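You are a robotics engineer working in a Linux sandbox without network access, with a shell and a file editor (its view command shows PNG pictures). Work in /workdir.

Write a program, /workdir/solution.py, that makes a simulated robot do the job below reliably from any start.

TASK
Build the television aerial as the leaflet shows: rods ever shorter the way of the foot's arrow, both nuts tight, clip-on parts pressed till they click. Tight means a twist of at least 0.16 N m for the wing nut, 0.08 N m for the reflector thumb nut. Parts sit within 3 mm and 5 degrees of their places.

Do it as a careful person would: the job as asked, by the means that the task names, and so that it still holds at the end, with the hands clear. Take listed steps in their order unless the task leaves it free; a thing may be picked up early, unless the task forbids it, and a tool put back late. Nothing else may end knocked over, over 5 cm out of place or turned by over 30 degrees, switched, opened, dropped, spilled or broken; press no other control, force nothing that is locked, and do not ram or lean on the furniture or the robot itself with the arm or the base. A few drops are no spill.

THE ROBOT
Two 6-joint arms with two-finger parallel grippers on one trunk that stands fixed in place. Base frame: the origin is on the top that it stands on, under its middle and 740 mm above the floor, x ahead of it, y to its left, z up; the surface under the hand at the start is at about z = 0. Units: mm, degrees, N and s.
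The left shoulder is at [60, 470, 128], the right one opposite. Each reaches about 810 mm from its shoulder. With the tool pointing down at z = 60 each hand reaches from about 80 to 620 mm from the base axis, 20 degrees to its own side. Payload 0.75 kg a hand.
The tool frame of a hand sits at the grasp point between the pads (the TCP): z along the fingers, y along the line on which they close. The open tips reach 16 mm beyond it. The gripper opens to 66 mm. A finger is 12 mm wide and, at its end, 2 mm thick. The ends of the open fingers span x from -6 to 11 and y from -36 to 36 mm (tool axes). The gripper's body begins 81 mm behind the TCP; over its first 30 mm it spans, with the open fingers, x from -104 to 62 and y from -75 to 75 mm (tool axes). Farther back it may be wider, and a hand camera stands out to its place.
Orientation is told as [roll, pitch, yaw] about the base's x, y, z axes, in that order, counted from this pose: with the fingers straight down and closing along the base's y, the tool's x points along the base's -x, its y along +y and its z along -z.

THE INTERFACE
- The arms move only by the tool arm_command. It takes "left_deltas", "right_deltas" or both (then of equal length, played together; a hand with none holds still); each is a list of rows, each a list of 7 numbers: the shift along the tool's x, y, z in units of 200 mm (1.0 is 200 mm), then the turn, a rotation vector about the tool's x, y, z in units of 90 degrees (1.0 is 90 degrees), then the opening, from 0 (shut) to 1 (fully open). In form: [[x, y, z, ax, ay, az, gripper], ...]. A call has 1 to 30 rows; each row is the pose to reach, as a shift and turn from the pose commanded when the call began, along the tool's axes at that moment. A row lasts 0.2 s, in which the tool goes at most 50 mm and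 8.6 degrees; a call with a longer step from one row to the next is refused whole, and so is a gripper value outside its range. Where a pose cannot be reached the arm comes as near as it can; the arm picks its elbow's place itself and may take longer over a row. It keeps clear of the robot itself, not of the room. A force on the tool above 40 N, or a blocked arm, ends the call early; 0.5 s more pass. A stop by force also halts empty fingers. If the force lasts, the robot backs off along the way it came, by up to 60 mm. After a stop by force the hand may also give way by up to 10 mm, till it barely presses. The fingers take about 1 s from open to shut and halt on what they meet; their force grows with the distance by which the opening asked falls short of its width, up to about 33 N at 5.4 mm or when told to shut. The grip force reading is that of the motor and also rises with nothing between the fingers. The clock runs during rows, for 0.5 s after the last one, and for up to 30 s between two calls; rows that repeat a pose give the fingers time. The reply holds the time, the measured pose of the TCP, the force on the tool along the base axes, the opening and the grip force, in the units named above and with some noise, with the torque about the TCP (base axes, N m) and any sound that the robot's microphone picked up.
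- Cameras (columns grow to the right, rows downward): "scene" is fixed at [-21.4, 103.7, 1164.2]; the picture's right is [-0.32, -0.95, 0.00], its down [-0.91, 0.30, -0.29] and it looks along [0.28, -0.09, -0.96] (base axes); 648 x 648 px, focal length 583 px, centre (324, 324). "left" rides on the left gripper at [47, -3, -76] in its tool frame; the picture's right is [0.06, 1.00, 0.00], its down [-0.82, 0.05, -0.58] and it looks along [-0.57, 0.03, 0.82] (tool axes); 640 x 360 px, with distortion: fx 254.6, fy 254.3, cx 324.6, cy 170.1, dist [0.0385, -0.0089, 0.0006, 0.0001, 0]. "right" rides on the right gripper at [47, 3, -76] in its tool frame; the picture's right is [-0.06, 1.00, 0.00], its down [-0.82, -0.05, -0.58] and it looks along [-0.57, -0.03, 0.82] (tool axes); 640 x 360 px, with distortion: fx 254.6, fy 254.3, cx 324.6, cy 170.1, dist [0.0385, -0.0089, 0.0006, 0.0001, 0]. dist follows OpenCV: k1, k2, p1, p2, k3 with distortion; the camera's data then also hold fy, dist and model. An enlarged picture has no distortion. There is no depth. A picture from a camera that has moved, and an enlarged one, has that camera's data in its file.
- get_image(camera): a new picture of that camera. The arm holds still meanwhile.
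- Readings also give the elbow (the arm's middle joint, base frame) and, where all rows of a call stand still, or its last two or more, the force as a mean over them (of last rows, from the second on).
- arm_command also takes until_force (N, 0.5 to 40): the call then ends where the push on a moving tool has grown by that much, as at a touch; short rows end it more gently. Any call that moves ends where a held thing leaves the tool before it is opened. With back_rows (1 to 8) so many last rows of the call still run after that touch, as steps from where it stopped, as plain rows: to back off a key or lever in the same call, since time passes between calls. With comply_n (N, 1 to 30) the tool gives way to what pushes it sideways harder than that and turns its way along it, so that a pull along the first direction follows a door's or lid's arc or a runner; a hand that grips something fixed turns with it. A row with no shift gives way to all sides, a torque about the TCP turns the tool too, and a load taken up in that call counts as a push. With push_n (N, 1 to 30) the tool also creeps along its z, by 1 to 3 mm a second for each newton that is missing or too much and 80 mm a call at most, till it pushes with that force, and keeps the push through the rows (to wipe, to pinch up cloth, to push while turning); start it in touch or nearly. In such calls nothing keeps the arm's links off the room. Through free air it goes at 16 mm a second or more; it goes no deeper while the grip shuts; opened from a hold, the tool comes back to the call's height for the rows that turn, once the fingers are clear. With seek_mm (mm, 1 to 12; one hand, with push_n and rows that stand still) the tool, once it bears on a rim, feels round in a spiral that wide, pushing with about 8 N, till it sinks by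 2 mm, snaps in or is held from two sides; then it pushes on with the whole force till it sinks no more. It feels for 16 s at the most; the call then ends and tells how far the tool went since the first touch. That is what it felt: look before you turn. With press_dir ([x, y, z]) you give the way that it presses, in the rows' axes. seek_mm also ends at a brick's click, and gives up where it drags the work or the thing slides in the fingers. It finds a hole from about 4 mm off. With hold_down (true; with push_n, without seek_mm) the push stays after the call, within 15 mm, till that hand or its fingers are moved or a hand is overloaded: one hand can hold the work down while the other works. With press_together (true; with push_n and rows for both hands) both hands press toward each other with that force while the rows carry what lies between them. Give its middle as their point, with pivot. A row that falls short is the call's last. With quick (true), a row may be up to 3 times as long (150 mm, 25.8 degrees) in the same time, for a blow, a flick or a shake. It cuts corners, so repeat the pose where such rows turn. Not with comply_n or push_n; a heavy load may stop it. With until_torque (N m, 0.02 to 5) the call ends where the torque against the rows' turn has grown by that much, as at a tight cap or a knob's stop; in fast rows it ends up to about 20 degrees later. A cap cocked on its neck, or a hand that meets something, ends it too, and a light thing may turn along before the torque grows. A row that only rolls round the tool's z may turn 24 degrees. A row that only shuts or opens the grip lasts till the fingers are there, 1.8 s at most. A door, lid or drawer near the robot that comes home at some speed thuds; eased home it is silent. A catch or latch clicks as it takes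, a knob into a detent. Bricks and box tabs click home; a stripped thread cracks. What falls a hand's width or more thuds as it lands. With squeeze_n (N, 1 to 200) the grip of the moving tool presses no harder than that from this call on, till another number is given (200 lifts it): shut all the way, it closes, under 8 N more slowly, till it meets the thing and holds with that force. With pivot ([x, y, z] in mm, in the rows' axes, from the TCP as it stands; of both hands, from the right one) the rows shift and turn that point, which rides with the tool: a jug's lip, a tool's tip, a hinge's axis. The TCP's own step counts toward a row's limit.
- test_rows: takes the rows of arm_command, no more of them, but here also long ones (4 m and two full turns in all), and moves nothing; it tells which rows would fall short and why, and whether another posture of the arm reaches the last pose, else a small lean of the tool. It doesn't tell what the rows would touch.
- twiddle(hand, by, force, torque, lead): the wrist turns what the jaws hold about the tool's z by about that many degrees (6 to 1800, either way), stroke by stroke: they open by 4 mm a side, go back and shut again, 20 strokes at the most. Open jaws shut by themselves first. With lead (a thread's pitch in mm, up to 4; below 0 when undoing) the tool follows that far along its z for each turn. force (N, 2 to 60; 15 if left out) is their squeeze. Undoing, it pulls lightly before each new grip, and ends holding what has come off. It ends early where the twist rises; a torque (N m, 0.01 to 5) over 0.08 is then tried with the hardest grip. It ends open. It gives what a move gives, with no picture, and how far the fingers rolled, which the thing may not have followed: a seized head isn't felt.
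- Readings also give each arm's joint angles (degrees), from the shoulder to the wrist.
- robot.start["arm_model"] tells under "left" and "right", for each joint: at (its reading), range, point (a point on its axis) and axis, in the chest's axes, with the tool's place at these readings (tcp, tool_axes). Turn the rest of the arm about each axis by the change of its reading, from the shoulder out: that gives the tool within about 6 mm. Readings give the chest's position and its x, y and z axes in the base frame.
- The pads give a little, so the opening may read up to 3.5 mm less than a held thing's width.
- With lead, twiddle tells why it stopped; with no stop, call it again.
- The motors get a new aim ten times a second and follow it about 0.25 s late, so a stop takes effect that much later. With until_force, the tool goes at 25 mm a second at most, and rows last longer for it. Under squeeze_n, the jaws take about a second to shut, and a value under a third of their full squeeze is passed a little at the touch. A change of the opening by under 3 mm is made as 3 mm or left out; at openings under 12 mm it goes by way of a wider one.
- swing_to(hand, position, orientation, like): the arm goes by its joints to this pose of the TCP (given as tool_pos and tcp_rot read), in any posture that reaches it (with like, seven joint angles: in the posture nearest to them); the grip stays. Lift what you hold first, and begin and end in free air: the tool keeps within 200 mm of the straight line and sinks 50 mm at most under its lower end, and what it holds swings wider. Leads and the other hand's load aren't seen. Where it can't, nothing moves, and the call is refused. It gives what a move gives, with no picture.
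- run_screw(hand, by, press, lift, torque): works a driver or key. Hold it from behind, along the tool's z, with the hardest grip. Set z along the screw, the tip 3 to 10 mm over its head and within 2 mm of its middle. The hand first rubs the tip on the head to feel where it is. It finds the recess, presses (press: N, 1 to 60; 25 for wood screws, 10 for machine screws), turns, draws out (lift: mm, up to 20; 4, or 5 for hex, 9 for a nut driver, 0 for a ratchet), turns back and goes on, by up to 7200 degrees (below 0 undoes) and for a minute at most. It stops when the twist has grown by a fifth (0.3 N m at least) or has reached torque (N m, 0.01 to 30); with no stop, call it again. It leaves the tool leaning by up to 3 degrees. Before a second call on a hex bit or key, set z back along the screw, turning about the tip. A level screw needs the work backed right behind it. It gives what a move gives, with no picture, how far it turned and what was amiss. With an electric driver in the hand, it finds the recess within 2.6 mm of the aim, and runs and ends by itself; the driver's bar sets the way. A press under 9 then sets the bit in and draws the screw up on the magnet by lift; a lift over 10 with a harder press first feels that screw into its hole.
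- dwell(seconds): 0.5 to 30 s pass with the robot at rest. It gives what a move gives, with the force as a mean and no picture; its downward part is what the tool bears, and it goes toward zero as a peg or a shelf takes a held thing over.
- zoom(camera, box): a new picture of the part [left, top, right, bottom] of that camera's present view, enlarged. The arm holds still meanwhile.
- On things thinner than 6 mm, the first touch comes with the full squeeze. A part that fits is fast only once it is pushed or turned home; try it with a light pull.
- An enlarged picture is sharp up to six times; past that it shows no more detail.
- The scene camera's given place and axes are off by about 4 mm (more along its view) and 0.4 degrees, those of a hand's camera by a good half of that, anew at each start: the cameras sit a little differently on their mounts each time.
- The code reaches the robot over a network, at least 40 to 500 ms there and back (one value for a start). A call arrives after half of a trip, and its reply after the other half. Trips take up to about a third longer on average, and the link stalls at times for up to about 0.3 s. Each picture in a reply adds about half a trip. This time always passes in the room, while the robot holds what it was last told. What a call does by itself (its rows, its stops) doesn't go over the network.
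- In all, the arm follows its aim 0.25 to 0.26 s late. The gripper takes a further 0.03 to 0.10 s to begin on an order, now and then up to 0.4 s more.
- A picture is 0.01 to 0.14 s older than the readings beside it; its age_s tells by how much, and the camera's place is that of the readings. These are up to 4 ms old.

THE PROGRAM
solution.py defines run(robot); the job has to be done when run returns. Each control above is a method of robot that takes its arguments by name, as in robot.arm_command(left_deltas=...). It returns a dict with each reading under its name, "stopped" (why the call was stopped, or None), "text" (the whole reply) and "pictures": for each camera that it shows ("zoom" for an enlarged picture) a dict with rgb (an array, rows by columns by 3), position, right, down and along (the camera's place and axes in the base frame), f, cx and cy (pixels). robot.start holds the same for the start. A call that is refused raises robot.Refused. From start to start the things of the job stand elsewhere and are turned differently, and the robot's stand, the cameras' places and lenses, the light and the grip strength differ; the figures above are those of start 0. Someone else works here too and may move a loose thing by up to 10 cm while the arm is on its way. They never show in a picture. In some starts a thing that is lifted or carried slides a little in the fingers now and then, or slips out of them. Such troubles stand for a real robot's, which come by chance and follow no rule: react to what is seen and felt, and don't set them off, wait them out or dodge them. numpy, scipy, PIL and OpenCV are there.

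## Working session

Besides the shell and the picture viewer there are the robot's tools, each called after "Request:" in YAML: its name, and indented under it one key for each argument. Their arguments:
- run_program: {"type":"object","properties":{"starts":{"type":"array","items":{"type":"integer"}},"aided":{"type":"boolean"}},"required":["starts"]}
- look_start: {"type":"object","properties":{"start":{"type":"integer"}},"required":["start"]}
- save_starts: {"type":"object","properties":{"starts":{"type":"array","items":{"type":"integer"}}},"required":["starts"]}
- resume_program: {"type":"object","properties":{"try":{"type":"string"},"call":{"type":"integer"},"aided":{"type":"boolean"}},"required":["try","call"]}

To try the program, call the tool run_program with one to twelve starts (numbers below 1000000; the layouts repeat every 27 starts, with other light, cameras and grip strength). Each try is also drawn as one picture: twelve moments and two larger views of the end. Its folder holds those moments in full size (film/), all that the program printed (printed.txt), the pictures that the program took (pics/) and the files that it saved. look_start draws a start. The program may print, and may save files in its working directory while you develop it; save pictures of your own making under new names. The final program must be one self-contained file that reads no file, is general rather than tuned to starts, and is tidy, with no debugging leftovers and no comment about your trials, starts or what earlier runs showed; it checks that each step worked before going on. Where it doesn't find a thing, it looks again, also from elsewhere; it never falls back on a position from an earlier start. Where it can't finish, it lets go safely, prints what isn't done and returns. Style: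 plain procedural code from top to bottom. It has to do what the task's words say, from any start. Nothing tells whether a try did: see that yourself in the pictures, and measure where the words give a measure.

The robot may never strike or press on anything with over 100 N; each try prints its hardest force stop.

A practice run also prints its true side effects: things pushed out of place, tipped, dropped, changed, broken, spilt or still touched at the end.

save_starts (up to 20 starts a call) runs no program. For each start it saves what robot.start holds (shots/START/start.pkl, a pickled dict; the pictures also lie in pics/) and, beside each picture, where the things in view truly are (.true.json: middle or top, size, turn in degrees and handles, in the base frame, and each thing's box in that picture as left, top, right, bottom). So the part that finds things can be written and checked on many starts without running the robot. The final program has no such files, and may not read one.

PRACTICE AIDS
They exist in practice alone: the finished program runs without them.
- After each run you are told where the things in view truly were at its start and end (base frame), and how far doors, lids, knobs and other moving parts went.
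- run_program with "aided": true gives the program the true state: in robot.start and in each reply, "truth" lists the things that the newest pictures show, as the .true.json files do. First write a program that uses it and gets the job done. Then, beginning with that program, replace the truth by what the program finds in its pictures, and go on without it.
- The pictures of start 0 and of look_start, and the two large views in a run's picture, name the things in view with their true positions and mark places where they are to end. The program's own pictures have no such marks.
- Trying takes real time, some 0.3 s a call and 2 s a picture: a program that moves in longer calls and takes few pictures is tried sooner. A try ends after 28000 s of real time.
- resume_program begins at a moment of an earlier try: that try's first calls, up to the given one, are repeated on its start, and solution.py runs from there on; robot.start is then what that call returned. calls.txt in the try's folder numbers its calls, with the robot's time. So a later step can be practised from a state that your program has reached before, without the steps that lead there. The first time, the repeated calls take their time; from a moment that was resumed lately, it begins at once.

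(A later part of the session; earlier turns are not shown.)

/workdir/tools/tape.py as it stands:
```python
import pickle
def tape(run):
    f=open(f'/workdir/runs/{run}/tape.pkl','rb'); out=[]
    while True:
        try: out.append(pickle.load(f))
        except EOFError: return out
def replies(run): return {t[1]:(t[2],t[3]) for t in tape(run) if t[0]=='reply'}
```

View /workdir/runs/044_start37/film.png

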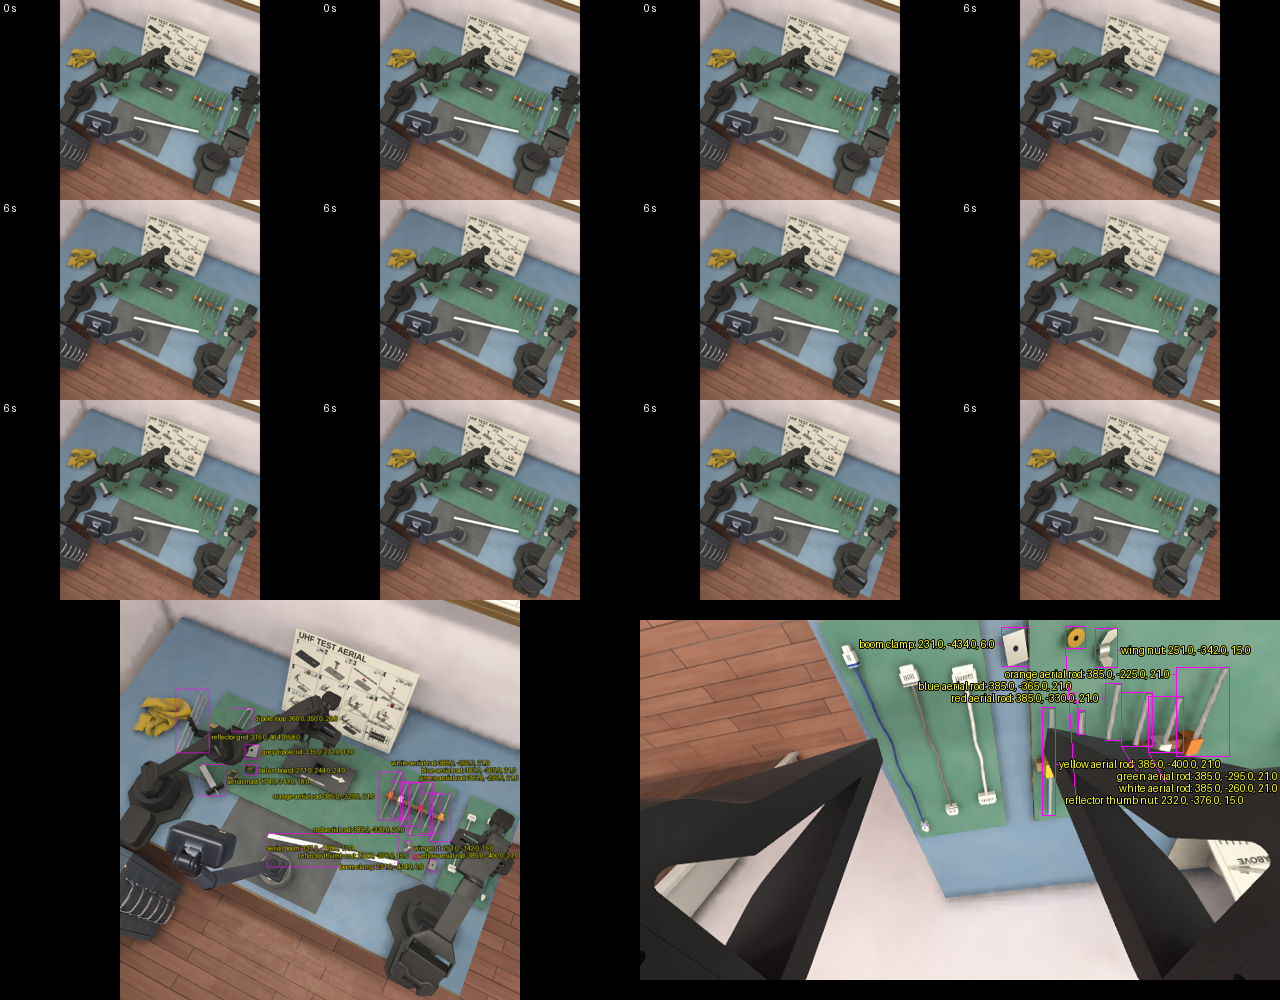

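```bash
cd /workdir; cat src/88_handle.py src/89_fasten.py
```

```text
# ---------------------------------------------------------------- taking, putting down and fitting

def pad_point(hand):
    return apply(ARM[hand]["T"], PAD)


def grips(hand):
    """Whether the fingers are as far apart as the part is wide."""
    return -6.2 < ARM[hand]["width"] - ARM[hand]["hold"]["width"] < 3


def check_grip(hand):
    if not grips(hand):
        raise Trouble(f"the {ARM[hand]['held']} is not in the fingers")


def pick_up(name, stop):
    hold, body, opening = stop["hold"], WORLD[name], stop["opening"]
    hand, before = hold["hand"], body["T"]
    arm, above = ARM[hand], drawn_back(before @ hold["T"])
    wide = FULL_WIDTH if hand_fits(hand, above, FULL_WIDTH, standing() + fixtures(), 8) else opening
    set_fingers(hand, min(wide, arm["opening"]))
    travel(hand, above)
    set_fingers(hand, wide)
    body.pop("seat", None)
    observe(part_views(hand_camera(hand), body), name, search=4)
    if body["support"] < 0.5 or gap(before, body["T"])[0] > 10:
        body["T"] = before
        raise Trouble(f"the {name} does not lie as it did")
    body["T"] = like_before(name, body["T"], before)
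    if clearance(finger_bodies(body["T"] @ hold["T"], opening - 2), standing(name), 0) < -1:
        raise Trouble(f"there is no room for the fingers at the {name}")
    set_fingers(hand, opening)
    arm.update(taken=dict(stop, T=body["T"]), hold=hold, among=opening)
    tool = body["T"] @ hold["T"]
    settle(hand, tool @ pose(-16 * EZ), (2.0, 1.5, 4.0))
    if np.abs(settle(hand, tool, (1.5, 1.5, 1.1), free=False)).max() > 2.8:
        raise Trouble(f"the fingers do not get to the {name}")
    set_fingers(hand, 0, squeeze_n=SOFT.get(name, 200))
    arm.update(held=name, grip=inv(hold["T"]))
    body.pop("group", None)
    check_grip(hand)
    move(hand, shifted(tool, stop["out"]), 4.0)
    check_grip(hand)
    camera = hand_camera(hand)
    observe([hand_view(camera, pad_point(hand), size) for size in (60, 220)], search=3)


def farthest_move(hand, shift, pace):
    """Shifts the hand by as much of this as it can reach."""
    ends = [shifted(ARM[hand]["T"], share * shift) for share in np.linspace(1, 0, 9)]
    move(hand, next((T for T in ends if joint_room(joints_for(hand, T)) > -2), ends[-1]), pace)


def let_go(hand, opening):
    """Opens the fingers and draws the hand back along them."""
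    arm = ARM[hand]
    arm["held"] = None
    set_fingers(hand, opening, squeeze_n=200)
    arm["among"] = None
    ends = [arm["T"] @ pose(-back * EZ) for back in (45, 35, 28)]
    end = next((T for T in ends if hand_fits(hand, T, opening, standing() + fixtures(), 4)), drawn_back(arm["T"]))
    farthest_move(hand, end[:3, 3] - arm["T"][:3, 3], 5.0)


def put_down(hand, stop):
    arm, name = ARM[hand], ARM[hand]["held"]
    tool = stop["T"] @ stop["hold"]["T"]
    tool = shifted(tool, EZ * (lowest(body_at(stop["T"], SHAPES[name])) - lowest(body_at(tool @ arm["grip"], SHAPES[name]))))
    travel(hand, shifted(tool, stop["out"]))
    check_grip(hand)
    move(hand, shifted(tool, -1.5 * EZ), 2.5, free=False)
    WORLD[name]["T"] = stop["T"]
    let_go(hand, stop["opening"])


def fetch(name, fitting, waiting=()):
    """Takes the part, by way of the bench if need be, till it can be brought where it is to go. Gives the stop there.

    Parts that are in its way are put aside first; the waiting ones are those that it is itself in the way of."""
    for _ in range(9):
        locate(name)
        blocking = in_the_way(name, waiting) if len(waiting) < 3 else []
        if blocking:
            put_aside(blocking[0], (*waiting, name))
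            continue
        leg = plan(name, fitting)
        if leg is None:
            WORLD[name].pop("seat", None)
            raise Trouble(f"there is no way to take the {name}")
        SHUNNED[name] += [leg["index"] - leg["index"] % len(LEANS) + (leg["index"] + k) % len(LEANS) for k in (-1, 0, 1)]
        pick_up(name, leg["from"])
        if leg["last"]:
            return leg["to"]
        put_down(leg["to"]["hold"]["hand"], leg["to"])
        del SHUNNED[name][-3:]
    raise Trouble(f"the {name} does not come to lie as it should")


def put_aside(name, waiting=()):
    stop = fetch(name, False, waiting)
    put_down(stop["hold"]["hand"], stop)
    del SHUNNED[name][-3:]
    locate(name)


def empty_hand(hand):
    """After trouble: puts back what is still held, and takes the fingers out from among things."""
    arm, name = ARM[hand], ARM[hand]["held"]
    if name and grips(hand) and not posture_is_free(hand, arm["q"], 4):
        farthest_move(hand, 35 * EZ, 4.0)
    if name and grips(hand):
        put_down(hand, arm["taken"])
    elif name or arm["among"]:
        let_go(hand, max(arm["among"], arm["width"] + 4))
        if name:
            WORLD[name]["T"] = laid_down(WORLD[name]["T"], SHAPES[name], middle(WORLD[name]) + EZ)


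def over_place(hand, turn, height):
    """The tool's pose that has the held part so high over its place."""
    arm = ARM[hand]
    return place_of(arm["held"], turn) @ pose(height * EZ) @ inv(arm["grip"])


def offset(name, turn):
    """Where the part is, as seen from its place."""
    return inv(place_of(name, turn)) @ WORLD[name]["T"]


def beside_place(hand, turn):
    """A pose of the tool a little over and beside the place, from which its camera sees where the part is to go."""
    arm, name = ARM[hand], ARM[hand]["held"]
    parent, _, _, entry = STEPS[name]
    aim, points = apply(place_of(name), entry * EZ), apply(WORLD[parent]["T"], SHAPES[parent]["probes"])
    points = points[np.argsort(np.linalg.norm(points - aim, axis=1))[:120:2]]
    over, obstacles, options = over_place(hand, turn, entry + 14), standing() + fixtures(), []
    for mm, angle in [(0, 0), *itertools.product((14, 26), range(0, 360, 45))]:
        T = shifted(over, mm * rot(EZ, angle) @ EX)
        load = [body_at(T @ arm["grip"], SHAPES[name])]
        if hand_fits(hand, T, arm["width"], obstacles, 7, 9) and clearance(load, obstacles, 7) >= 7:
            seen = seen_share(hand, T, arm["width"], points, load + [WORLD[n] for n in FITTED])
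            options.append((seen - mm / 250 - max(12 - joint_room(joints_for(hand, T)), 0) / 20, T))
    return max(options, key=lambda option: option[0], default=(0, over))[1]


def watch(hand, turn):
    """Takes the other hand to where it sees the held part and its place."""
    name = ARM[hand]["held"]
    parent, _, _, entry = STEPS[name]
    seated = over_place(hand, turn, 0)
    coming = finger_bodies(seated, FULL_WIDTH) + [body_at(seated, PALM), body_at(place_of(name, turn), SHAPES[name])]
    station(OTHER[hand], apply(place_of(name), entry * EZ), [WORLD[name], WORLD[parent]], coming)


def take_aim(hand, turn):
    """Measures with both cameras how the held part stands to its place, and brings it over that."""
    name = ARM[hand]["held"]
    entry = STEPS[name][3]
    for _ in range(5):
        before, aim = ARM[hand]["grip"], (apply(place_of(name), entry * EZ) + apply(WORLD[name]["T"], (entry - 14) * EZ)) / 2
        if observe(close_views(aim), search=5) < 0.5:
            watch(hand, turn)
        elif max(gap(before, ARM[hand]["grip"])) < 2.5:
            break
    else:
        raise Trouble(f"the {name} and its place are not to be made out")
    settle(hand, over_place(hand, turn, entry + 9), (1.5, 1.5, 4))
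    check_grip(hand)


def lower_into_place(hand, turn, enough):
    """Lowers the part gently till it is no more than so high over its place, lifting it a little where it catches."""
    name, caught, aside, drift = ARM[hand]["held"], 0, np.zeros(3), np.zeros(3)
    height = entry = STEPS[name][3]
    take_aim(hand, turn)
    while caught < 16:
        move(hand, shifted(over_place(hand, turn, max(height - 7, enough - 6)), aside), 1.5, free=False)
        check_grip(hand)
        if not enough <= offset(name, turn)[2, 3] <= height - 2.5:
            observe(close_views(apply(place_of(name), entry * EZ)), search=3)
        reached = offset(name, turn)[2, 3]
        if reached < enough:
            return
        if reached > height - 2.5:
            caught += 1
            miss = (WORLD[name]["T"] - place_of(name))[:3, 3] * [1, 1, 0]
            drift = np.clip(drift + 0.4 * (miss - aside - drift), -1.2, 1.2)
            aside = 0.08 * caught * rot(EZ, 137.5 * caught) @ EX - drift
            if caught % 4 == 0 and reached > entry - 4:
                move(hand, over_place(hand, turn, entry + 14), 4.0)
                move(hand, beside_place(hand, turn), 4.0)
                take_aim(hand, turn)
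            else:
                move(hand, shifted(over_place(hand, turn, reached + 4), aside), 3.0)
        height = min(reached, height)
    raise Trouble(f"the {name} does not go into its place")


# ---------------------------------------------------------------- pressing home and screwing down

CLICKING = ("mast", "dipole", "lid", "cap", *RODS)
NUTS = {"wing nut": 0.8, "thumb nut": 0.7}   # the pitch of each one's thread
# For turning a nut or pushing on a part: how high over its place the fingertips start, and how far apart they are.
TOUCHES = {"wing nut": (3.5, 46), "thumb nut": (6.5, 23), "mast": (101, 24), "boom": (4, 56), "dipole": (12, 4),
           "lid": (8, 26), "cap": (23, 4), **{colour: (18, 4) for colour in RODS}}


def bearing(hand, newtons):
    """What to add to the joints' command so that the fingertips bear straight down with that force."""
    poses = pose_for(hand, ARM[hand]["q"] + np.vstack([np.zeros(6), np.eye(6)]))
    heights = poses[:, 2] @ np.r_[PAD, 1]
    return newtons * (heights[0] - heights[1:]) * np.degrees(np.degrees(0.001)) / STIFFNESS


def clicks_due(name):
    """How many clicks are still to come in this step: its part's own, and one for each part that has popped off."""
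    return (name in CLICKING) + RIG["heard"].count("pop") - RIG["heard"].count("snap")


def press(hand, name):
    """Bears down ever harder till there is a click, and eases off to a light touch, lest the part be pulled off again.

    With the part in the fingers it stops short of the force limit, and of pushing them down along the part."""
    arm, due, top = ARM[hand], clicks_due(name), pad_point(hand)[2]
    touching = command_for(hand, arm["q"], np.tanh(30 * bearing(hand, 1)))
    for newtons in range(6, 31 if arm["held"] else 39, 4):
        if clicks_due(name) < due or arm["held"] and (np.linalg.norm(arm["force"]) > 29 or top - pad_point(hand)[2] > 8):
            break
        play(hand, [touching + bearing(hand, newtons + rise) for rise in (-2, 0, 0)])
    arm["goal"] = arm["q"]
    play(hand, list(np.linspace(arm["sent"], touching, 4)[1:]))


def swivelled(hand, q, degrees, point):
    """The posture with the hand rolled clockwise, in which the wrist keeps a point of the tool where it is at q."""
    rolled = q + np.eye(6)[5] * SIDE[hand] * degrees
    at = pose_for(hand, np.vstack([q, rolled, rolled + np.eye(6)[3:5]]))[:, :3] @ np.r_[point, 1]
    rolled[3:5] += np.linalg.lstsq((at[2:] - at[1]).T, at[0] - at[1])[0]
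    return rolled


def swivel(hand, degrees, point, newtons=0):
    """Rolls the hand about a point between its pads, bearing down meanwhile; shoulder and elbow stay as they are."""
    arm = ARM[hand]
    postures = [swivelled(hand, arm["goal"], angle, point) for angle in np.linspace(0, degrees, int(abs(degrees) / 16) + 2)[1:]]
    ahead, arm["goal"] = arm["sent"] - arm["goal"], postures[-1]
    commands = [q + ahead + bearing(hand, newtons) for q in postures]
    play(hand, commands + ([postures[-1] + ahead] if newtons else []), quick=True)


def touching_poses(name, stroke):
    """Hands and poses of the tool over a fitted part's place from which it can roll through the stroke, the best first."""
    height, opening = TOUCHES[name]
    place, obstacles, any_way = place_of(name), standing(name) + fixtures(), name in ROUND or opening < 10
    wings = np.degrees(rotvec(inv(place) @ WORLD[name]["T"])[2]) if name in NUTS else 90
    yaws = range(0, 360, 15) if any_way else wings + np.array([0, 180, -12, 12, 168, 192])
    leans = [(0, 0), *itertools.product(range(4, 25 if any_way else 9, 4), range(0, 360, 30))]
    holds = np.array([pose(height * EZ, rot(rot(EZ, azimuth) @ EX, lean) @ rot(EZ, yaw) @ FINGERS_DOWN) @ pose(-PAD)
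                      for lean, azimuth in leans for yaw in yaws])
    rolls = pose(PAD) @ joint_turn(2, np.linspace(0, stroke, 7)) @ pose(-PAD)
    strokes = holds[:, None] @ rolls
    slant = np.degrees(np.arccos(-holds[:, 2, 2])) + 100 * np.abs(strokes[:, :, 2, 1]).max(1)
    options = []
    for hand in HANDS:
        qs = joints_for(hand, place @ strokes)
        room = np.minimum(joint_room(qs).min(1), joint_room(joints_for(hand, drawn_back(place @ holds))))
        for i in np.flatnonzero((room > 0.5) & (np.abs(qs[:, -1, 5] - qs[:, 0, 5]) < stroke + 30)):
            options.append((slant[i] + np.maximum(12 - room[i], 0) + np.linalg.norm(pad_point(hand) - place[:3, 3]) / 15, hand, i))
    for _, hand, i in sorted(options):
        if all(hand_fits(hand, place @ T, opening, obstacles, 1.0, 3) for T in strokes[i, [0, 6, 3, 1, 5, 2, 4]]):
            yield hand, holds[i]


def reach_part(name, stroke):
    """Brings a hand's fingertips round a nut or over a part, while the other hand watches. Gives that hand, or None."""
    height, opening = TOUCHES[name]
    for hand, hold in itertools.islice(touching_poses(name, stroke), 8):
        set_fingers(hand, min(max(opening, 23), ARM[hand]["opening"]))
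        if try_travel(hand, drawn_back(place_of(name) @ hold), 100):
            aim, tool = apply(place_of(name), height * EZ), place_of(name) @ hold
            set_fingers(hand, max(opening, 23))
            ARM[hand]["among"] = opening
            coming = finger_bodies(tool, FULL_WIDTH) + [body_at(tool, TURNING_PALM)]
            station(OTHER[hand], aim, [WORLD[name], WORLD[STEPS[name][0]]], coming)
            observe(close_views(aim), search=4)
            set_fingers(hand, opening)
            settle(hand, place_of(name) @ hold, (2, 2, 1.5) if name in NUTS else (1.3, 1.3, 3))
            return hand
    return None


def seat_height(name):
    return WORLD[name]["seat"][2, 3] - STEPS[name][1][2]


def turn_nut(name, degrees, stroke, pace, squeeze, firm):
    """Turns a nut stroke by stroke, by so many degrees or till the twist has been firm in two grips out of three.

    Gives the twist in N m that it has borne in two of the last grips."""
    hand, point, angle, peaks = reach_part(name, stroke), PAD - 4 * EZ, 0, [0, 0, 0]
    if hand is None:
        raise Trouble(f"no hand can turn the {name}")
    arm, body, opening = ARM[hand], WORLD[name], TOUCHES[name][1]
    while degrees > 0 and np.median(peaks[-3:]) < firm:
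        set_fingers(hand, opening, squeeze_n=200)
        if angle > stroke - 24:
            swivel(hand, -angle, point)
            angle = 0
        if np.abs(settle(hand, pose_for(hand, arm["goal"]), (2.5, 2.5, 1.7))).max() > 2.8:
            break
        set_fingers(hand, 0, squeeze_n=squeeze)
        peaks.append(0)
        while angle < stroke and peaks[-1] < firm and 8 < arm["width"] < 19:
            step = min(pace if peaks[-2] < firm else 12, stroke - angle)
            swivel(hand, step, point, 4 * (seat_height(name) > STEPS[name][3] - 3))
            angle, degrees, peaks[-1] = angle + step, degrees - step, max(peaks[-1], -arm["torque"] @ arm["T"][:3, 2])
            height = max(seat_height(name) - NUTS[name] * step / 360, 0)
            body["seat"] = pose(STEPS[name][1] + height * EZ, body["seat"][:3, :3] @ rot(EZ, -step))
        if not 8 < arm["width"] < 19:
            break
    let_go(hand, opening)
    return sorted(peaks[-6:])[-2]


def best_start(name, views, starts, mm, degrees):
    """Fits a part that is on the aerial from each of these poses on, and keeps the one that the views bear out best."""
    body, results = WORLD[name], []
    for start in starts:
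        body["T"] = start
        fit(views, [body], [body], [tie(None, body, mm, degrees)], WORLD.values(), rounds=(10, 6, 4), most=120)
        results.append(dict(body))
    body.update(max(results, key=lambda result: result["support"] * min(result["seen"] / 60, 1)))


def measure_seat(name, astray):
    """Measures how a part that has been put on stands to its place; one that may be astray is sought further round it."""
    body, parent = WORLD[name], WORLD[STEPS[name][0]]
    views = close_views(apply(place_of(name), STEPS[name][3] * EZ))
    body["T"] = parent["T"] @ body["seat"]
    observe(views, name, search=4)
    seated, yaws = parent["T"] @ pose(STEPS[name][1], body["seat"][:3, :3]), range(0, 180, 15) if name == "wing nut" else [0]
    starts = [body["T"]] + [seated @ pose(height * EZ, rot(EZ, yaw)) for yaw in yaws for height in (0, 2.5, 5)]
    best_start(name, views, starts, 1.2, (2, 2, 8))
    if astray and body["support"] < 0.7:
        dice, tilt = np.random.default_rng(len(POOR_EYES)), min(12, 400 / body["shape"]["radius"])
        starts = [body["T"]] + [seated @ pose((x, 0, 1)) for x in range(-36, 37, 2)]
        starts += [seated @ pose(dice.uniform(0, STEPS[name][3] + 2) * EZ) @ small_pose(
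            dice.normal(size=6) * [3, 3, 0, tilt, tilt, 60 if name == "wing nut" else tilt]) for _ in range(60)]
        best_start(name, views, starts, 6, 15)
    body["seat"] = inv(parent["T"]) @ body["T"]
    observe(views, name)
    body["seat"] = inv(parent["T"]) @ body["T"]
    return inv(place_of(name)) @ like_before(name, body["T"], place_of(name))


def look_again_at(name):
    for hand in HANDS:
        station(hand, apply(place_of(name), STEPS[name][3] * EZ), [WORLD[name], WORLD[STEPS[name][0]]])
    return measure_seat(name, True)


def found_on_aerial(name):
    """Looks for a lost part round its place on the aerial."""
    if STEPS[name][0] not in FITTED:
        return False
    WORLD[name] = body_at(place_of(name), SHAPES[name], seat=pose(STEPS[name][1]))
    FITTED.append(name)
    try:
        look_again_at(name)
    finally:
        FITTED.remove(name)
        body = WORLD.pop(name)
    points = apply(body["T"], body["shape"]["probes"])
    if body["support"] > 0.6 and all(depth_outside(SHAPES[n], apply(inv(WORLD[n]["T"]), points)).min() > -2 for n in FITTED):
        WORLD[name] = body
    return name in WORLD


def sits_well(name, error, highest):
    body, askew = WORLD[name], np.degrees(np.linalg.norm(rotvec(error)[:2 if STEPS[name][2] < 180 else 3]))
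    return body["support"] > 0.55 and np.hypot(*error[:2, 3]) < 2.4 and error[2, 3] < highest and askew < 4 + 50 / body["shape"]["radius"]


def check_seat(name, highest):
    """Gives how high a part sits over its place. If that is too high, or it is askew or gone, it counts as loose again."""
    body, seat = WORLD[name], WORLD[name]["seat"]
    error = measure_seat(name, False)
    if not sits_well(name, error, highest):
        body["seat"] = seat
        take_stock()
        error = look_again_at(name)
    if sits_well(name, error, highest):
        return error[2, 3]
    FITTED.remove(name)
    if body["support"] <= 0.55:
        WORLD[name] = body_at(laid_down(body["T"], body["shape"], middle(body) + EZ), body["shape"])
    raise Trouble(f"the {name} does not sit in its place")


def tighten(name):
    """The thumb nut is run down in long, light strokes that lean past the reflector, and then made tight in short ones."""
    entry, height = STEPS[name][3], seat_height(name)
    if name == "wing nut":
        tight = turn_nut(name, 3600, 180, 45, 200, 0.36) > 0.3
    else:
        if height > 0.7:
            turn_nut(name, 360 * (height + 0.3) / NUTS[name], 80, 80, 12, np.inf)
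            height = check_seat(name, entry + 1)
        tight = height < 1.0 and turn_nut(name, 360, 32, 16, 200, 0.2) > 0.145
    if check_seat(name, entry + 1) > 1.0 or not tight:
        raise Trouble(f"the {name} is not tight")


def press_home(name):
    """While a click is due, pushes from above on the step's part, and then on those that may have popped off."""
    for part in [name, name] + FITTED[-2::-1] * ("pop" in RIG["heard"]):
        if clicks_due(name) > 0 and part in TOUCHES and part not in NUTS and (hand := reach_part(part, 0)):
            move(hand, shifted(pose_for(hand, ARM[hand]["goal"]), -8 * EZ), 1.5, free=False)
            press(hand, name)
            let_go(hand, TOUCHES[part][1])
            set_fingers(hand, max(TOUCHES[part][1], 23))
    if name in CLICKING and RIG["heard"].rfind("snap") <= RIG["heard"].rfind("pop"):
        FITTED.remove(name)
        raise Trouble(f"the {name} does not click")


def fit_part(name):
    stop = fetch(name, True)
    hand, entry = stop["hold"]["hand"], STEPS[name][3]
    turn = round(np.degrees(rotvec(inv(place_of(name)) @ stop["T"])[2]) / 30) * 30
    forget_trim(hand)
    travel(hand, beside_place(hand, turn))
    check_grip(hand)
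    watch(hand, turn)
    lower_into_place(hand, turn, entry - 0.75 if name in NUTS else 4.0)
    if name in CLICKING and name not in SOFT:
        press(hand, name)
    height = offset(name, turn)[2, 3] if name in NUTS else 0
    FITTED.append(name)
    WORLD[name].update(seat=pose(STEPS[name][1] + height * EZ, rot(EZ, turn if name in ("boom", "wing nut") else 0)), group="aerial")
    let_go(hand, stop["opening"])
    check_seat(name, entry + 1 if name in NUTS else 4.0 if name in CLICKING else 2.0)
```

```bash
cd /workdir; cat tools/lg.sh; W=220 tools/lg.sh 044_start71 540 680
```

```text
#!/bin/bash
# lg.sh run from [to]: compact log
awk -v a=${2:-0} -v b=${3:-999999} '{ if (match($0,/^\[[0-9]+\]/)) n=substr($0,2,RLENGTH-2)+0; if (n>=a && n<=b) print }' /workdir/runs/$1/log.txt | grep -v "${X:-test_rows}" | grep -v "! [a-z_]* {.stops so far" | sed -E 's/(board|leaflet|tray):[0-9.x]+ //g; s/ +/ /g' | cut -c1-${W:-170}
[565] < plan leg(right w14/26 at [ 188. -356. 15.] lean 31 up 0.0 out 40 q16 -> right w14/26 at [200. 8. 15.] lean 18 up 0.0 out 40 q36 last False)
[565] > pick_up wing nut right w14/26 at [ 188. -356. 15.] lean 31 up 0.0 out 40 q16
[569] observe Q0.91 right d[ 0.88 1.4 -0.98]/0.5 wing nut:0.91x428 moved [-0.79 -0.46 -0.04]/4.0
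[571] settle 1 calls, miss [-0.71 -1.16 -0.71] 0.3 bias [-0.02 0.02 -0.01 -0.04 0. -0.04] F [-0.9 1.4 -0.5]
[572] settle 1 calls, miss [-0.79 -1.5 -0.8 ] 0.4 bias [-0.02 0.02 -0.01 -0.04 0. -0.04] F [ 0.3 -0.7 -1. ]
[576] observe Q0.48 48/48/44/33 right d[0.11 0.38 0.75]/0.5 wing nut:0.48x182 
[576] grip [-2.09 1.32 -2.91] [ 2.29 2.08 -1.47] width 9.2
[576] > put_down right right w14/26 at [200. 8. 15.] lean 18 up 0.0 out 40 q37
[579] > let_go right 26
[581] > inspect wing nut
[589] observe Q0.44 44/32/18/33 left d[-0.69 0.12 -0.19]/0.4 wing nut:0.44x454 moved [-2.75 4.03 1.06]/11.5
[589] recognise wing nut {'score': 1.11, 'support': 0.75, 'colour': 0.9, 'shown': 1.0} off [14.2 35.2]
[589] observe Q0.83 left d[ 0.69 -0.28 0.96]/0.2 wing nut:0.83x444 moved [ 0.03 -0.3 0.54]/4.5
[589] < inspect True
[590] > plan wing nut True
[593] < plan leg(left w35.5/48 at [212. 0. 15.] lean 19 up 0.0 out 40 q18 -> left w35.5/48 at [200. 0. 8.] lean 50 up 1.0 out 40 q21 last False)
[593] > pick_up wing nut left w35.5/48 at [212. 0. 15.] lean 19 up 0.0 out 40 q18
[597] observe Q0.90 left d[-0.18 -0.16 -2.29]/0.4 wing nut:0.90x488 moved [-0.22 0.96 -0.64]/5.1
[599] settle 1 calls, miss [-0.11 -0.72 -2.26] 0.3 bias [ 0.02 -0.06 0.12 0.01 0.01 -0.02] F [-1.8 5.8 -0.3]
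[601] settle 2 calls, miss [-1.29 -0.78 -0.46] 0.2 bias [ 0.02 -0.06 0.12 0.01 0.01 -0.02] F [-0.3 -0.7 -0.5]
[602] < pick_up TROUBLE the wing nut is not in the fingers
[602] < do_step TROUBLE the wing nut is not in the fingers
[602] FAILED wing nut the wing nut is not in the fingers
[602] checkpoint fail1
[602] > let_go left 47.5
[604] > do_step wing nut 1
[604] > take_stock
[616] AERIAL moved [2.5 0.3] 0.33
[616] > inspect wing nut
[621] observe Q0.86 right d[-0.7 0.7 -0.67]/0.3 wing nut:0.86x580 moved [-0.84 -0.49 -0.86]/7.2
[621] recognise wing nut {'score': 1.1, 'support': 0.95, 'colour': 0.66, 'shown': 1.0} off [1. 7.2]
[621] observe Q0.86 right d[-0.03 -0.07 0.02]/0.0 wing nut:0.86x578 moved [-0.02 -0.06 -0. ]/0.2
[621] < inspect True
[622] > plan wing nut True
[627] < plan leg(right w35.5/48 at [216. 2. 15.] lean 30 up -0.0 out 40 q11 -> right w35.5/48 at [200. 0. 8.] lean 50 up 1.0 out 40 q13 last False)
[627] > pick_up wing nut right w35.5/48 at [216. 2. 15.] lean 30 up -0.0 out 40 q11
[632] observe Q0.89 right d[-3.37 2.12 -1.78]/0.5 wing nut:0.89x496 moved [0.69 0.07 0. ]/0.8
[634] settle 1 calls, miss [-1.19 -0.3 0.48] 0.1 bias [ 0.06 0.04 -0.02 0.01 0.02 0.03] F [ 0.1 -0.7 -0.1]
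[635] settle 1 calls, miss [-0.51 -0.05 -0.06] 0.1 bias [ 0.06 0.04 -0.02 0.01 0.02 0.03] F [ 1.2 0.9 -0.2]
[636] < pick_up TROUBLE the wing nut is not in the fingers
[636] < do_step TROUBLE the wing nut is not in the fingers
[636] FAILED wing nut the wing nut is not in the fingers
[636] checkpoint fail2
[636] > let_go right 47.5
[638] > do_step wing nut 2
[638] > take_stock
[650] AERIAL moved [0. 0.] 0.30
[650] > inspect wing nut
[656] observe Q0.61 61/61/59/61 left d[ 0.22 1.11 -0.64]/0.4 wing nut:0.61x468 moved [-1.04 0.11 -0.58]/5.8
[656] recognise wing nut {'score': 1.15, 'support': 0.75, 'colour': 0.92, 'shown': 1.0} off [ 1.1 19.9]
[656] observe Q0.85 left d[0.5 0.2 0.56]/0.2 wing nut:0.85x476 moved [-0.02 0.17 0.32]/3.2
[656] < inspect True
[657] > plan wing nut True
[664] < plan leg(right w35.5/48 at [222. 9. 16.] lean 13 up -0.0 out 40 q37 -> right w35.5/48 at [200. 120. 8.] lean 60 up 1.0 out 40 q13 last False)
[664] > pick_up wing nut right w35.5/48 at [222. 9. 16.] lean 13 up -0.0 out 40 q37
[672] observe Q0.95 right d[-2.11 0.52 -0.18]/0.3 wing nut:0.95x512 moved [-0.11 -0.54 -0.24]/6.0
[674] settle 1 calls, miss [-1.74 -0.47 0.46] 0.3 bias [ 0.04 0.05 -0.01 -0.04 0. 0.06] F [-0.5 -2.2 -1.7]
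[675] settle 1 calls, miss [ 0.43 -1.13 -0.34] 0.3 bias [ 0.04 0.05 -0.01 -0.04 0. 0.06] F [-1. -0.4 -0.5]
[676] < pick_up TROUBLE the wing nut is not in the fingers
[676] < do_step TROUBLE the wing nut is not in the fingers
[676] FAILED wing nut the wing nut is not in the fingers
[676] checkpoint fail3
[676] > let_go right 47.5
[678] > do_step wing nut 3
[678] > take_stock
```

```bash
cd /workdir; W=220 tools/lg.sh 044_start71 678 960 | grep -E "plan leg|FAILED|grip|pick_up"; python - <<'E'
import sys; sys.path.insert(0,'tools')
from tape import *
r=replies('044_start71')
for n in (602,636,676): print(n,r[n][0],{k:v for k,v in r[n][1].items() if 'grip' in k})
E
cat src/80_plan.py
```

```text
[702] < plan leg(left w35.5/48 at [224. 10. 16.] lean 15 up -0.1 out 40 q21 -> left w35.5/48 at [200. 120. 8.] lean 60 up 1.0 out 40 q24 last False)
[702] > pick_up wing nut left w35.5/48 at [224. 10. 16.] lean 15 up -0.1 out 40 q21
[713] < pick_up TROUBLE the wing nut is not in the fingers
[713] FAILED wing nut the wing nut is not in the fingers
[742] < plan leg(left w14/26 at [224. 16. 15.] lean 4 up -0.0 out 40 q36 -> left w14/26 at [200. 8. 15.] lean 2 up 0.0 out 40 q35 last False)
[742] > pick_up wing nut left w14/26 at [224. 16. 15.] lean 4 up -0.0 out 40 q36
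[753] grip [-1.21 2.21 3.03] [ 0.93 -6.92 1.61] width 9.6
[771] < plan leg(right w35.5/48 at [201. 7. 15.] lean 30 up -0.0 out 40 q10 -> right w35.5/48 at [200. 0. 8.] lean 50 up 1.0 out 40 q13 last False)
[771] > pick_up wing nut right w35.5/48 at [201. 7. 15.] lean 30 up -0.0 out 40 q10
[784] < pick_up TROUBLE the wing nut is not in the fingers
[784] FAILED wing nut the wing nut is not in the fingers
[807] < plan leg(left w35.5/48 at [207. 9. 15.] lean 21 up -0.0 out 40 q17 -> left w35.5/48 at [200. 0. 8.] lean 50 up 1.0 out 40 q21 last False)
[807] > pick_up wing nut left w35.5/48 at [207. 9. 15.] lean 21 up -0.0 out 40 q17
[816] < pick_up TROUBLE the wing nut is not in the fingers
[816] FAILED wing nut the wing nut is not in the fingers
[844] < plan leg(left w35.5/48 at [210. 12. 15.] lean 11 up -0.0 out 40 q26 -> left w35.5/48 at [200. 120. 8.] lean 60 up 1.0 out 40 q24 last False)
[844] > pick_up wing nut left w35.5/48 at [210. 12. 15.] lean 11 up -0.0 out 40 q26
[853] < pick_up TROUBLE the wing nut is not in the fingers
[853] FAILED wing nut the wing nut is not in the fingers
[885] < plan leg(left w14/26 at [212. 13. 17.] lean 11 up -0.1 out 40 q36 -> left w14/26 at [200. 8. 15.] lean 2 up 0.0 out 40 q35 last False)
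[885] > pick_up wing nut left w14/26 at [212. 13. 17.] lean 11 up -0.1 out 40 q36
[896] grip [-1.23 2.1 2.75] [ 0.98 -6.45 0.04] width 9.6
[914] < plan leg(right w35.5/48 at [201. 7. 15.] lean 20 up -0.0 out 40 q17 -> right w35.5/48 at [200. 0. 8.] lean 50 up 1.0 out 40 q13 last False)
[914] > pick_up wing nut right w35.5/48 at [201. 7. 15.] lean 20 up -0.0 out 40 q17
[930] grip [-0.85 0.02 1.44] [-1.41 -0.3 0.41] width 33.6
[947] < plan leg(left w13.8/26 at [203. 0. 8.] lean 0 up 1.0 out 40 q34 -> left w13.8/26 at [366. 35. 136.] lean 0 up 1.0 out 1 q24 last True)
[947] > pick_up wing nut left w13.8/26 at [203. 0. 8.] lean 0 up 1.0 out 40 q34
[959] grip [0.01 0.05 1.72] [ 0.04 -0.01 -0.05] width 12.8
602 arm_command {'left_grip_width': 8.8, 'left_gripper_force': 32.8, 'right_grip_width': 26.0, 'right_gripper_force': 0.1}
636 arm_command {'left_grip_width': 48.0, 'left_gripper_force': 0.0, 'right_grip_width': 8.8, 'right_gripper_force': 32.6}
676 arm_command {'left_grip_width': 66.0, 'left_gripper_force': 0.1, 'right_grip_width': 21.2, 'right_gripper_force': 32.7}


# ---------------------------------------------------------------- planning how a part is taken, turned and brought

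FITTED = ["foot"]   # what has been built so far; each of its parts knows its "seat" on the one under it
LEANS = np.arange(0, 360, 10)
ALL_ROUND = [rot(EZ, angle) @ EX for angle in range(0, 180, 30)]
# A pinch: the point between the pads, the way they close, the width there, how far the tips reach past the point,
# and the most that the hand may lean when the part is fitted in this hold.
PINCHES = {"mast": [((0, 0, 60), EX, 20, 6, 60), ((0, 0, 45), EX, 20, 6, 60), ((0, 0, 60), EY, 20, 6, -1),
                    ((0, 0, 97), EY, 22, 4, 30)],
           "boom": [((0, 0, -4.5), EY, 15, 3.5, 30)] + [((x, 0, -7.5), EZ, 15, 4, 95) for x in (-75, 64)],
           "clamp": [((0, 0, -2), EY, 22, 3.5, 30), ((0, 0, -1), EX, 30, 3, -1)]
           + [((0, y, z), EX, 30, 2, -1) for y in (-9, 9) for z in (-4.5, 0)] + [((x, 0, -1), EY, 22, 2, -1) for x in (-9, 9)],
           "wing nut": [((0, 0, 5.5), EY, 13.8, 3.5, 0), ((0, 0, 7), EY, 13.8, 1.5, -1)]
           + [((0, 0, 12.5), rot(EZ, roll) @ EX, 35.5, bite, -1) for roll in (-16, -8, 0, 8, 16) for bite in (3.3, 4.4, 5.5)]
           + [((0, 0, z), EX, 35.5, 1.5, -1) for z in (9, 12.5)] + [((0, 0, 7), EZ, 14, bite, -1) for bite in (3.3, 1, -1.5)]
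           + [((0, 0, 3), rot(EZ, yaw) @ EY, 13.8, 2, -1) for yaw in (-40, -20, 20, 40)],
           "reflector": [((-34, 0, 78), EX, 12, 8, 20), ((-34, 0, 63), EY, 14.6, 4, 60), ((-10, 0, -3), EY, 22, 4, 40)],
           "thumb nut": [((0, 0, z), axis, 16.1, bite, most) for axis in ALL_ROUND for z, bite, most in ((9.5, 3, 30), (7.5, 1.5, -1))]
           + [((0, 0, 7), EZ, 14, bite, -1) for bite in (3, -2)],
           "dipole": [((0, 0, 17), EX, 38, 6, 30), ((0, 0, 19.5), EY, 44, 3, -1), ((0, 0, -6), EY, 21.9, 3, -1)],
           "balun": [((0, 0, z), axis, 9.4, bite, most) for axis in ALL_ROUND for z, bite, most in ((22, 4, 30), (18, 2.5, -1))],
           "lid": [((0, 0, z), axis, width, bite, most) for axis, width in ((EX, 43.1), (EY, 49.1))
                   for z, bite, most in ((-1, 3, 30), (0.5, 2, -1), (-4.5, 2, -1))],
           "cap": [((0, 0, z), axis, 16, bite, most) for axis in ALL_ROUND for z, bite, most in ((9.5, 4, 30), (7, 2.5, -1))]
           + [((0, 0, 8.5), EZ, 17, bite, -1) for bite in (4, -2)],
           **{colour: [((0, 0, 8), EX, 14, 4, 20)] + [((x, 0, z), EY, 21.9, 2.5, -1) for x in (-5, 5) for z in (-5.5, -4.2, -2.5)]
              for colour in RODS}}
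# The ways in which a part may be put down, and by how many degrees it may be off them when it is let go.
RESTS = {"mast": ([ON_SIDE, ON_SIDE.T], 0), "boom": ([UPRIGHT], 0), "clamp": ([UPRIGHT, ON_SIDE, ON_SIDE.T], 10),
         "wing nut": ([UPRIGHT] + [ON_SIDE @ rot(EZ, roll) for roll in (-12, 12)], 20),
         "reflector": ([UPRIGHT], 0), "thumb nut": ([UPRIGHT, ON_SIDE], 10), "dipole": ([UPRIGHT, ON_END, ON_END.T], 0),
         "balun": ([UPRIGHT], 40), "lid": ([UPRIGHT, ON_SIDE, ON_END], 0), "cap": ([UPRIGHT, ON_SIDE], 20),
         **{colour: ([UPRIGHT, ON_END, ON_END.T], 10) for colour in RODS}}
HOLDS = {}                                # name -> all the ways to hold that part
SHUNNED = {name: [] for name in STEPS}    # name -> the holds that have been tried on it without getting it anywhere


def place_of(name, turn=0):
    parent, place = STEPS[name][:2]
    return (WORLD[parent]["T"] if parent in FITTED else place_of(parent)) @ pose(place, rot(EZ, turn))


def places_of(name):
    return [place_of(name, turn) for turn in range(0, 360, STEPS[name][2])]


def planned(name):
    return body_at(place_of(name), SHAPES[name])


def stand_off(tool):
    """How far back along its fingers a hand begins and ends a grasp: less up on the aerial, where the arms are stretched."""
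    return np.where(tool[..., 2, 3] > 120, 22.0, 45.0)


def drawn_back(tool, share=1.0):
    out = tool.copy()
    out[..., :3, 3] -= share * stand_off(tool)[..., None] * tool[..., :3, 2]
    return out


def holds_of(name):
    """Every pinch at every lean and either way round, for each hand; "T" is the tool's pose in the part's frame."""
    if name not in HOLDS:
        part, holds = [body_at(np.eye(4), SHAPES[name])], []
        for (point, axis, width, bite, most), sign, lean in itertools.product(PINCHES[name], (1, -1), LEANS):
            along = rot(axis, lean) @ (EY if axis[2] else -EZ)
            T = frame(point, sign * axis, along) @ pose(bite * EZ - PAD)
            clear = all(clearance(finger_bodies(T @ pose(-back * EZ), width + 5), part, 1) >= 1 for back in (0, 8, 20))
            tips = np.array([T @ (x, s * (width / 2 + 3), PAD[2] + 0.3, 1) for x in (-2, 9.3) for s in (1, -1)])
            holds.append({"T": T, "tips": tips, "width": width, "bite": bite,
                          "clear": clear and clearance([body_at(T, PALM)], part, 4) >= 4,
                          "fits": -along[2] >= np.cos(np.radians(max(most, 0) + 1)) and most >= 0})
        HOLDS[name] = [dict(hold, hand=hand) for hand in HANDS for hold in holds]
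    return HOLDS[name]


def reach_costs(name, poses, rise=20):
    """For each pose of the part and each hold, how awkward that is; infinite out of reach or too near the bench."""
    holds = holds_of(name)
    costs = np.full((len(poses), len(holds)), np.inf)
    for hand in HANDS:
        index = np.array([i for i, hold in enumerate(holds) if hold["clear"] and hold["hand"] == hand])
        tools = poses[:, None] @ np.array([holds[i]["T"] for i in index])
        rows, columns = np.nonzero(tools[..., 2, 2] < 0.1)
        tools = tools[rows, columns]
        room = joint_room(joints_for(hand, np.array([tools, drawn_back(tools), shifted(tools, rise * EZ)]))).min(0)
        palm = (tools[:, 2, :3] @ PALM["corners"].T).min(1) + tools[:, 2, 3]
        tips = (np.array([holds[i]["tips"] for i in index])[columns] @ poses[rows, :3].transpose(0, 2, 1)).reshape(-1, 3)
        tip = (tips[:, 2] - support_height(tips)).reshape(len(rows), -1).min(1) if len(rows) else 0
        cost = (1.2 * np.arccos(np.minimum(-tools[:, 2, 2], 1)) + 0.15 * np.maximum(12 - room, 0)
                + 0.1 * np.maximum(25 - palm, 0) + 1.5 * np.abs(tools[:, 2, 1]))
        good = (room > 0.5) & (palm > 9) & (tip > 0.6)
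        costs[rows[good], index[columns[good]]] = cost[good]
    return costs


def finger_room(name, T, hold, obstacles):
    """How far each finger can stand off the part at T while the hand comes and goes; None if it cannot."""
    hand, tool, part = hold["hand"], T @ hold["T"], [body_at(T, SHAPES[name])]
    if hand_fits(hand, tool, hold["width"], obstacles, 0.6, 5):
        for room in (6, 4, 2.5):
            width = hold["width"] + 2 * room
            if (all(hand_fits(hand, drawn_back(tool, share), width, obstacles, 0.6 + 4 * share, 5) for share in (0, 0.2, 0.4, 0.7, 1))
                    and clearance(finger_bodies(tool, width), part, 1) >= 1):
                return room
    return None


def way_out(name, T, hold, obstacles):
    """The shift that takes the held part from T into free air: straight up, or else up and back along the fingers."""
    hand, tool = hold["hand"], T @ hold["T"]
    under = [WORLD["board"], WORLD["tray"]] + [WORLD[n] for n in FITTED if clearance([body_at(T, SHAPES[name])], [WORLD[n]], 2) < 2]
    above = [body for body in obstacles if not any(body is other for other in under)]
    for shift, things in ((40 * EZ, above), (22 * EZ - 35 * tool[:3, 2], obstacles), (6 * EZ - 50 * tool[:3, 2], obstacles)):
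        end = shifted(tool, shift)
        load = [body_at(shifted(T, shift), SHAPES[name])]
        if (all(clearance([body_at(shifted(T, share * shift), SHAPES[name])], things, 0) > -0.7 for share in np.linspace(0.1, 0.9, 9))
                and clearance(load, obstacles + link_bodies(hand, joints_for(hand, end)), 4) >= 4
                and all(hand_fits(hand, shifted(tool, share * shift), hold["width"], obstacles, 3 * share, 5) for share in (0.3, 0.6, 1))):
            return shift
    return None


def stop_at(name, T, hold, obstacles, fitting=False):
    """How the hand takes or leaves the part at T in this hold, and what that adds to the cost; None if it cannot."""
    room = finger_room(name, T, hold, obstacles)
    out = room and (EZ if fitting else way_out(name, T, hold, obstacles))
    if out is None or not guard_allows(hold["hand"], T @ hold["T"], stand_off(T @ hold["T"])):
        return None
    return {"T": T, "hold": hold, "opening": hold["width"] + 2 * room, "out": out,
            "cost": {6: 0, 4: 0.3, 2.5: 1}[room] + 0.5 * (1 - unit(out)[2])}


def awkwardness(name, obstacles):
    """The cost of the easiest way to take the part as it lies; infinite if there is none."""
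    T, best = WORLD[name]["T"], np.inf
    costs = reach_costs(name, T[None])[0]
    for i in np.argsort(costs):
        if costs[i] < best - 0.1 and (stop := stop_at(name, T, holds_of(name)[i], obstacles)):
            best = min(best, costs[i] + stop["cost"])
    return best


def loose_near(body, reach, *but):
    """The loose parts within reach of the body, the nearest first."""
    gaps = {name: clearance([WORLD[name]], [body], reach) for name in STEPS if name in WORLD and name not in [*FITTED, *but]}
    return sorted((name for name in gaps if gaps[name] < reach), key=gaps.get)


def in_the_way(name, waiting):
    """The loose parts that had better go before this one is taken."""
    near, now = loose_near(WORLD[name], 70, name, *waiting), awkwardness(name, standing(name) + fixtures())
    enough = max(awkwardness(name, standing(name, *near) + fixtures()) + 1, 2) if near and now > 2 else now
    if now <= enough:
        return []
    for other in near[::-1]:
        fewer = [n for n in near if n != other]
        near = fewer if awkwardness(name, standing(name, *fewer) + fixtures()) <= enough else near
    return sorted(near, key=lambda other: awkwardness(other, standing(other) + fixtures()))


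def shut_in_by(name):
    """The later parts that would be hard to get at once this one is fitted."""
    others, lasting = [], standing(*(n for n in STEPS if n not in FITTED)) + fixtures()
    for other in loose_near(planned(name), 170, name):
        then = awkwardness(other, lasting + [planned(name)])
        if then > 1.5 and then > awkwardness(other, lasting) + 0.3:
            others.append(other)
    return others


def free_spots(name, avoided):
    """Spots of the bench with much room round them: some for both hands and some on each side."""
    grid = np.array([(x, y, 0.0) for x in range(110, 481, 15) for y in range(-510, 511, 15)])
    ring = 22 * np.array([rot(EZ, angle) @ EX for angle in range(0, 360, 45)])
    heights = support_height((grid[:, None] + ring).reshape(-1, 3)).reshape(len(grid), -1)
    grid[:, 2] = heights[:, 0]
    points = np.vstack([apply(b["T"], b["shape"]["probes"]) for b in standing(name) + robot_stands() + avoided])
    points = points[(points[:, 2] > 10) & (points[:, 2] < 250)]
    room = np.minimum(cKDTree(points[:, :2]).query(grid[:, :2])[0], 130) * (np.ptp(heights, axis=1) < 1)
    reach = np.array([np.linalg.norm((grid - SHOULDER[hand])[:, :2], axis=1) for hand in HANDS])
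    spots = []
    for worth in (room - np.maximum(reach.max(0) - 490, 0), *(room - 0.4 * np.abs(r - 380) for r in reach)):
        for _ in range(3):
            spots.append(grid[np.argmax(worth)])
            worth[np.linalg.norm(grid - spots[-1], axis=1) < 60] = -np.inf
    return spots


def bench_poses(name, avoided=()):
    """Poses in which the part can be put down on free spots; one way is that in which it lies now."""
    shape, rests, now, poses = SHAPES[name], RESTS[name][0], WORLD[name]["T"][:3, :3], []
    rests = rests + [now] * all(rest[2] @ now[2] < 0.97 for rest in rests)
    for spot, rest, yaw in itertools.product(free_spots(name, list(avoided)), rests, range(0, 360, 30)):
        R = rot(EZ, yaw) @ rest
        T = pose(spot - R @ (shape["centre"] if name != "reflector" else [-15, 0, 0]), R)
        T[2, 3] += spot[2] - lowest(body_at(T, shape))
        poses.append(T)
    return poses


def lies_free(name, T, obstacles):
    """Whether the part can be put down at T, clear of all else and on one level."""
    points = apply(T, SHAPES[name]["probes"])
    low = points[points[:, 2] < points[:, 2].min() + 12]
    return (np.ptp(support_height(low)) < 1 and clearance([body_at(shifted(T, 2 * EZ), SHAPES[name])], obstacles, 1) >= 1
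            and clearance([body_at(shifted(T, 12 * EZ), SHAPES[name])], obstacles, 10) >= 10)


def best_legs(costs, first_goal, slack):
    """The cheapest way from pose 0 to a goal, as legs (from pose, hold, to pose, hold that the hand stands as there)."""
    to_go = np.where(np.arange(len(costs)) >= first_goal, 0.0, np.inf)
    holds, rounds = np.arange(costs.shape[1]), []
    for _ in range(4):
        options = costs + to_go[:, None]
        options[0] = np.inf
        ends, value, stands = options.argmin(0), options.min(0), holds.copy()
        on_bench = options[:first_goal].argmin(0), options[:first_goal].min(0)
        for steps in range(-slack // 10, slack // 10 + 1):
            other = holds - holds % len(LEANS) + (holds + steps) % len(LEANS)
            better = on_bench[1][other] + 0.25 * steps ** 2 < value
            ends[better], stands[better] = on_bench[0][other][better], other[better]
            value[better] = on_bench[1][other][better] + 0.25 * steps ** 2
        totals = costs[:first_goal] + value
        to_go = np.r_[totals.min(1) + 3, to_go[first_goal:]]
        rounds.append((totals.argmin(1), ends, stands))
    legs, at = [], 0
    while np.isfinite(to_go[0]) and at < first_goal:
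        best, ends, stands = rounds.pop()
        legs.append((at, best[at], ends[best[at]], stands[best[at]]))
        at = legs[-1][2]
    return legs


def first_leg(name, goals, fitting):
    """The first leg of the best way to bring the part to one of the goals, by way of the bench if need be; or None."""
    holds, obstacles = holds_of(name), standing(name) + fixtures()
    for direct in (True, False):
        poses = np.array([WORLD[name]["T"], *([] if direct else bench_poses(name)), *goals])
        costs, first_goal, stops = reach_costs(name, poses), len(poses) - len(goals), {}
        np.add.at(costs[0], SHUNNED[name], 0.7)
        if fitting:
            costs[first_goal:] = np.where([hold["fits"] for hold in holds],
                                          2 * reach_costs(name, poses[first_goal:], STEPS[name][3] + 14), np.inf)
        while legs := best_legs(costs, first_goal, RESTS[name][1]):
            unchecked = [stop for leg in legs for stop in (leg[:2], leg[2:]) if stop not in stops]
            if not unchecked:
                return {"name": name, "index": legs[0][1], "from": stops[legs[0][:2]], "to": stops[legs[0][2:]], "last": len(legs) == 1}
            for at, hold in dict.fromkeys(unchecked):
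                at_place = fitting and at >= first_goal
                if at > 0 and not at_place and not lies_free(name, poses[at], obstacles):
                    costs[at] = np.inf
                    break
                stop = stops[at, hold] = stop_at(name, poses[at], holds[hold], obstacles, at_place)
                costs[at, hold] += stop["cost"] if stop else np.inf
    return None


def plan(name, fitting):
    """The first leg of the way to the part's place, or else to a spot well out of the way; or None."""
    for hand in HANDS:
        forget_trim(hand)
    if not fitting:
        return first_leg(name, bench_poses(name, [WORLD[name], *(planned(n) for n in STEPS if n not in FITTED)]), False)
    leg = first_leg(name, places_of(name), True)
    if leg is None and name == "boom" and "seat" not in WORLD[name]:
        # A boom on its side may have to be laid on the mast the wrong way round, to be taken from above there.
        return first_leg(name, [place_of(name, 180)], True)
    return leg
```

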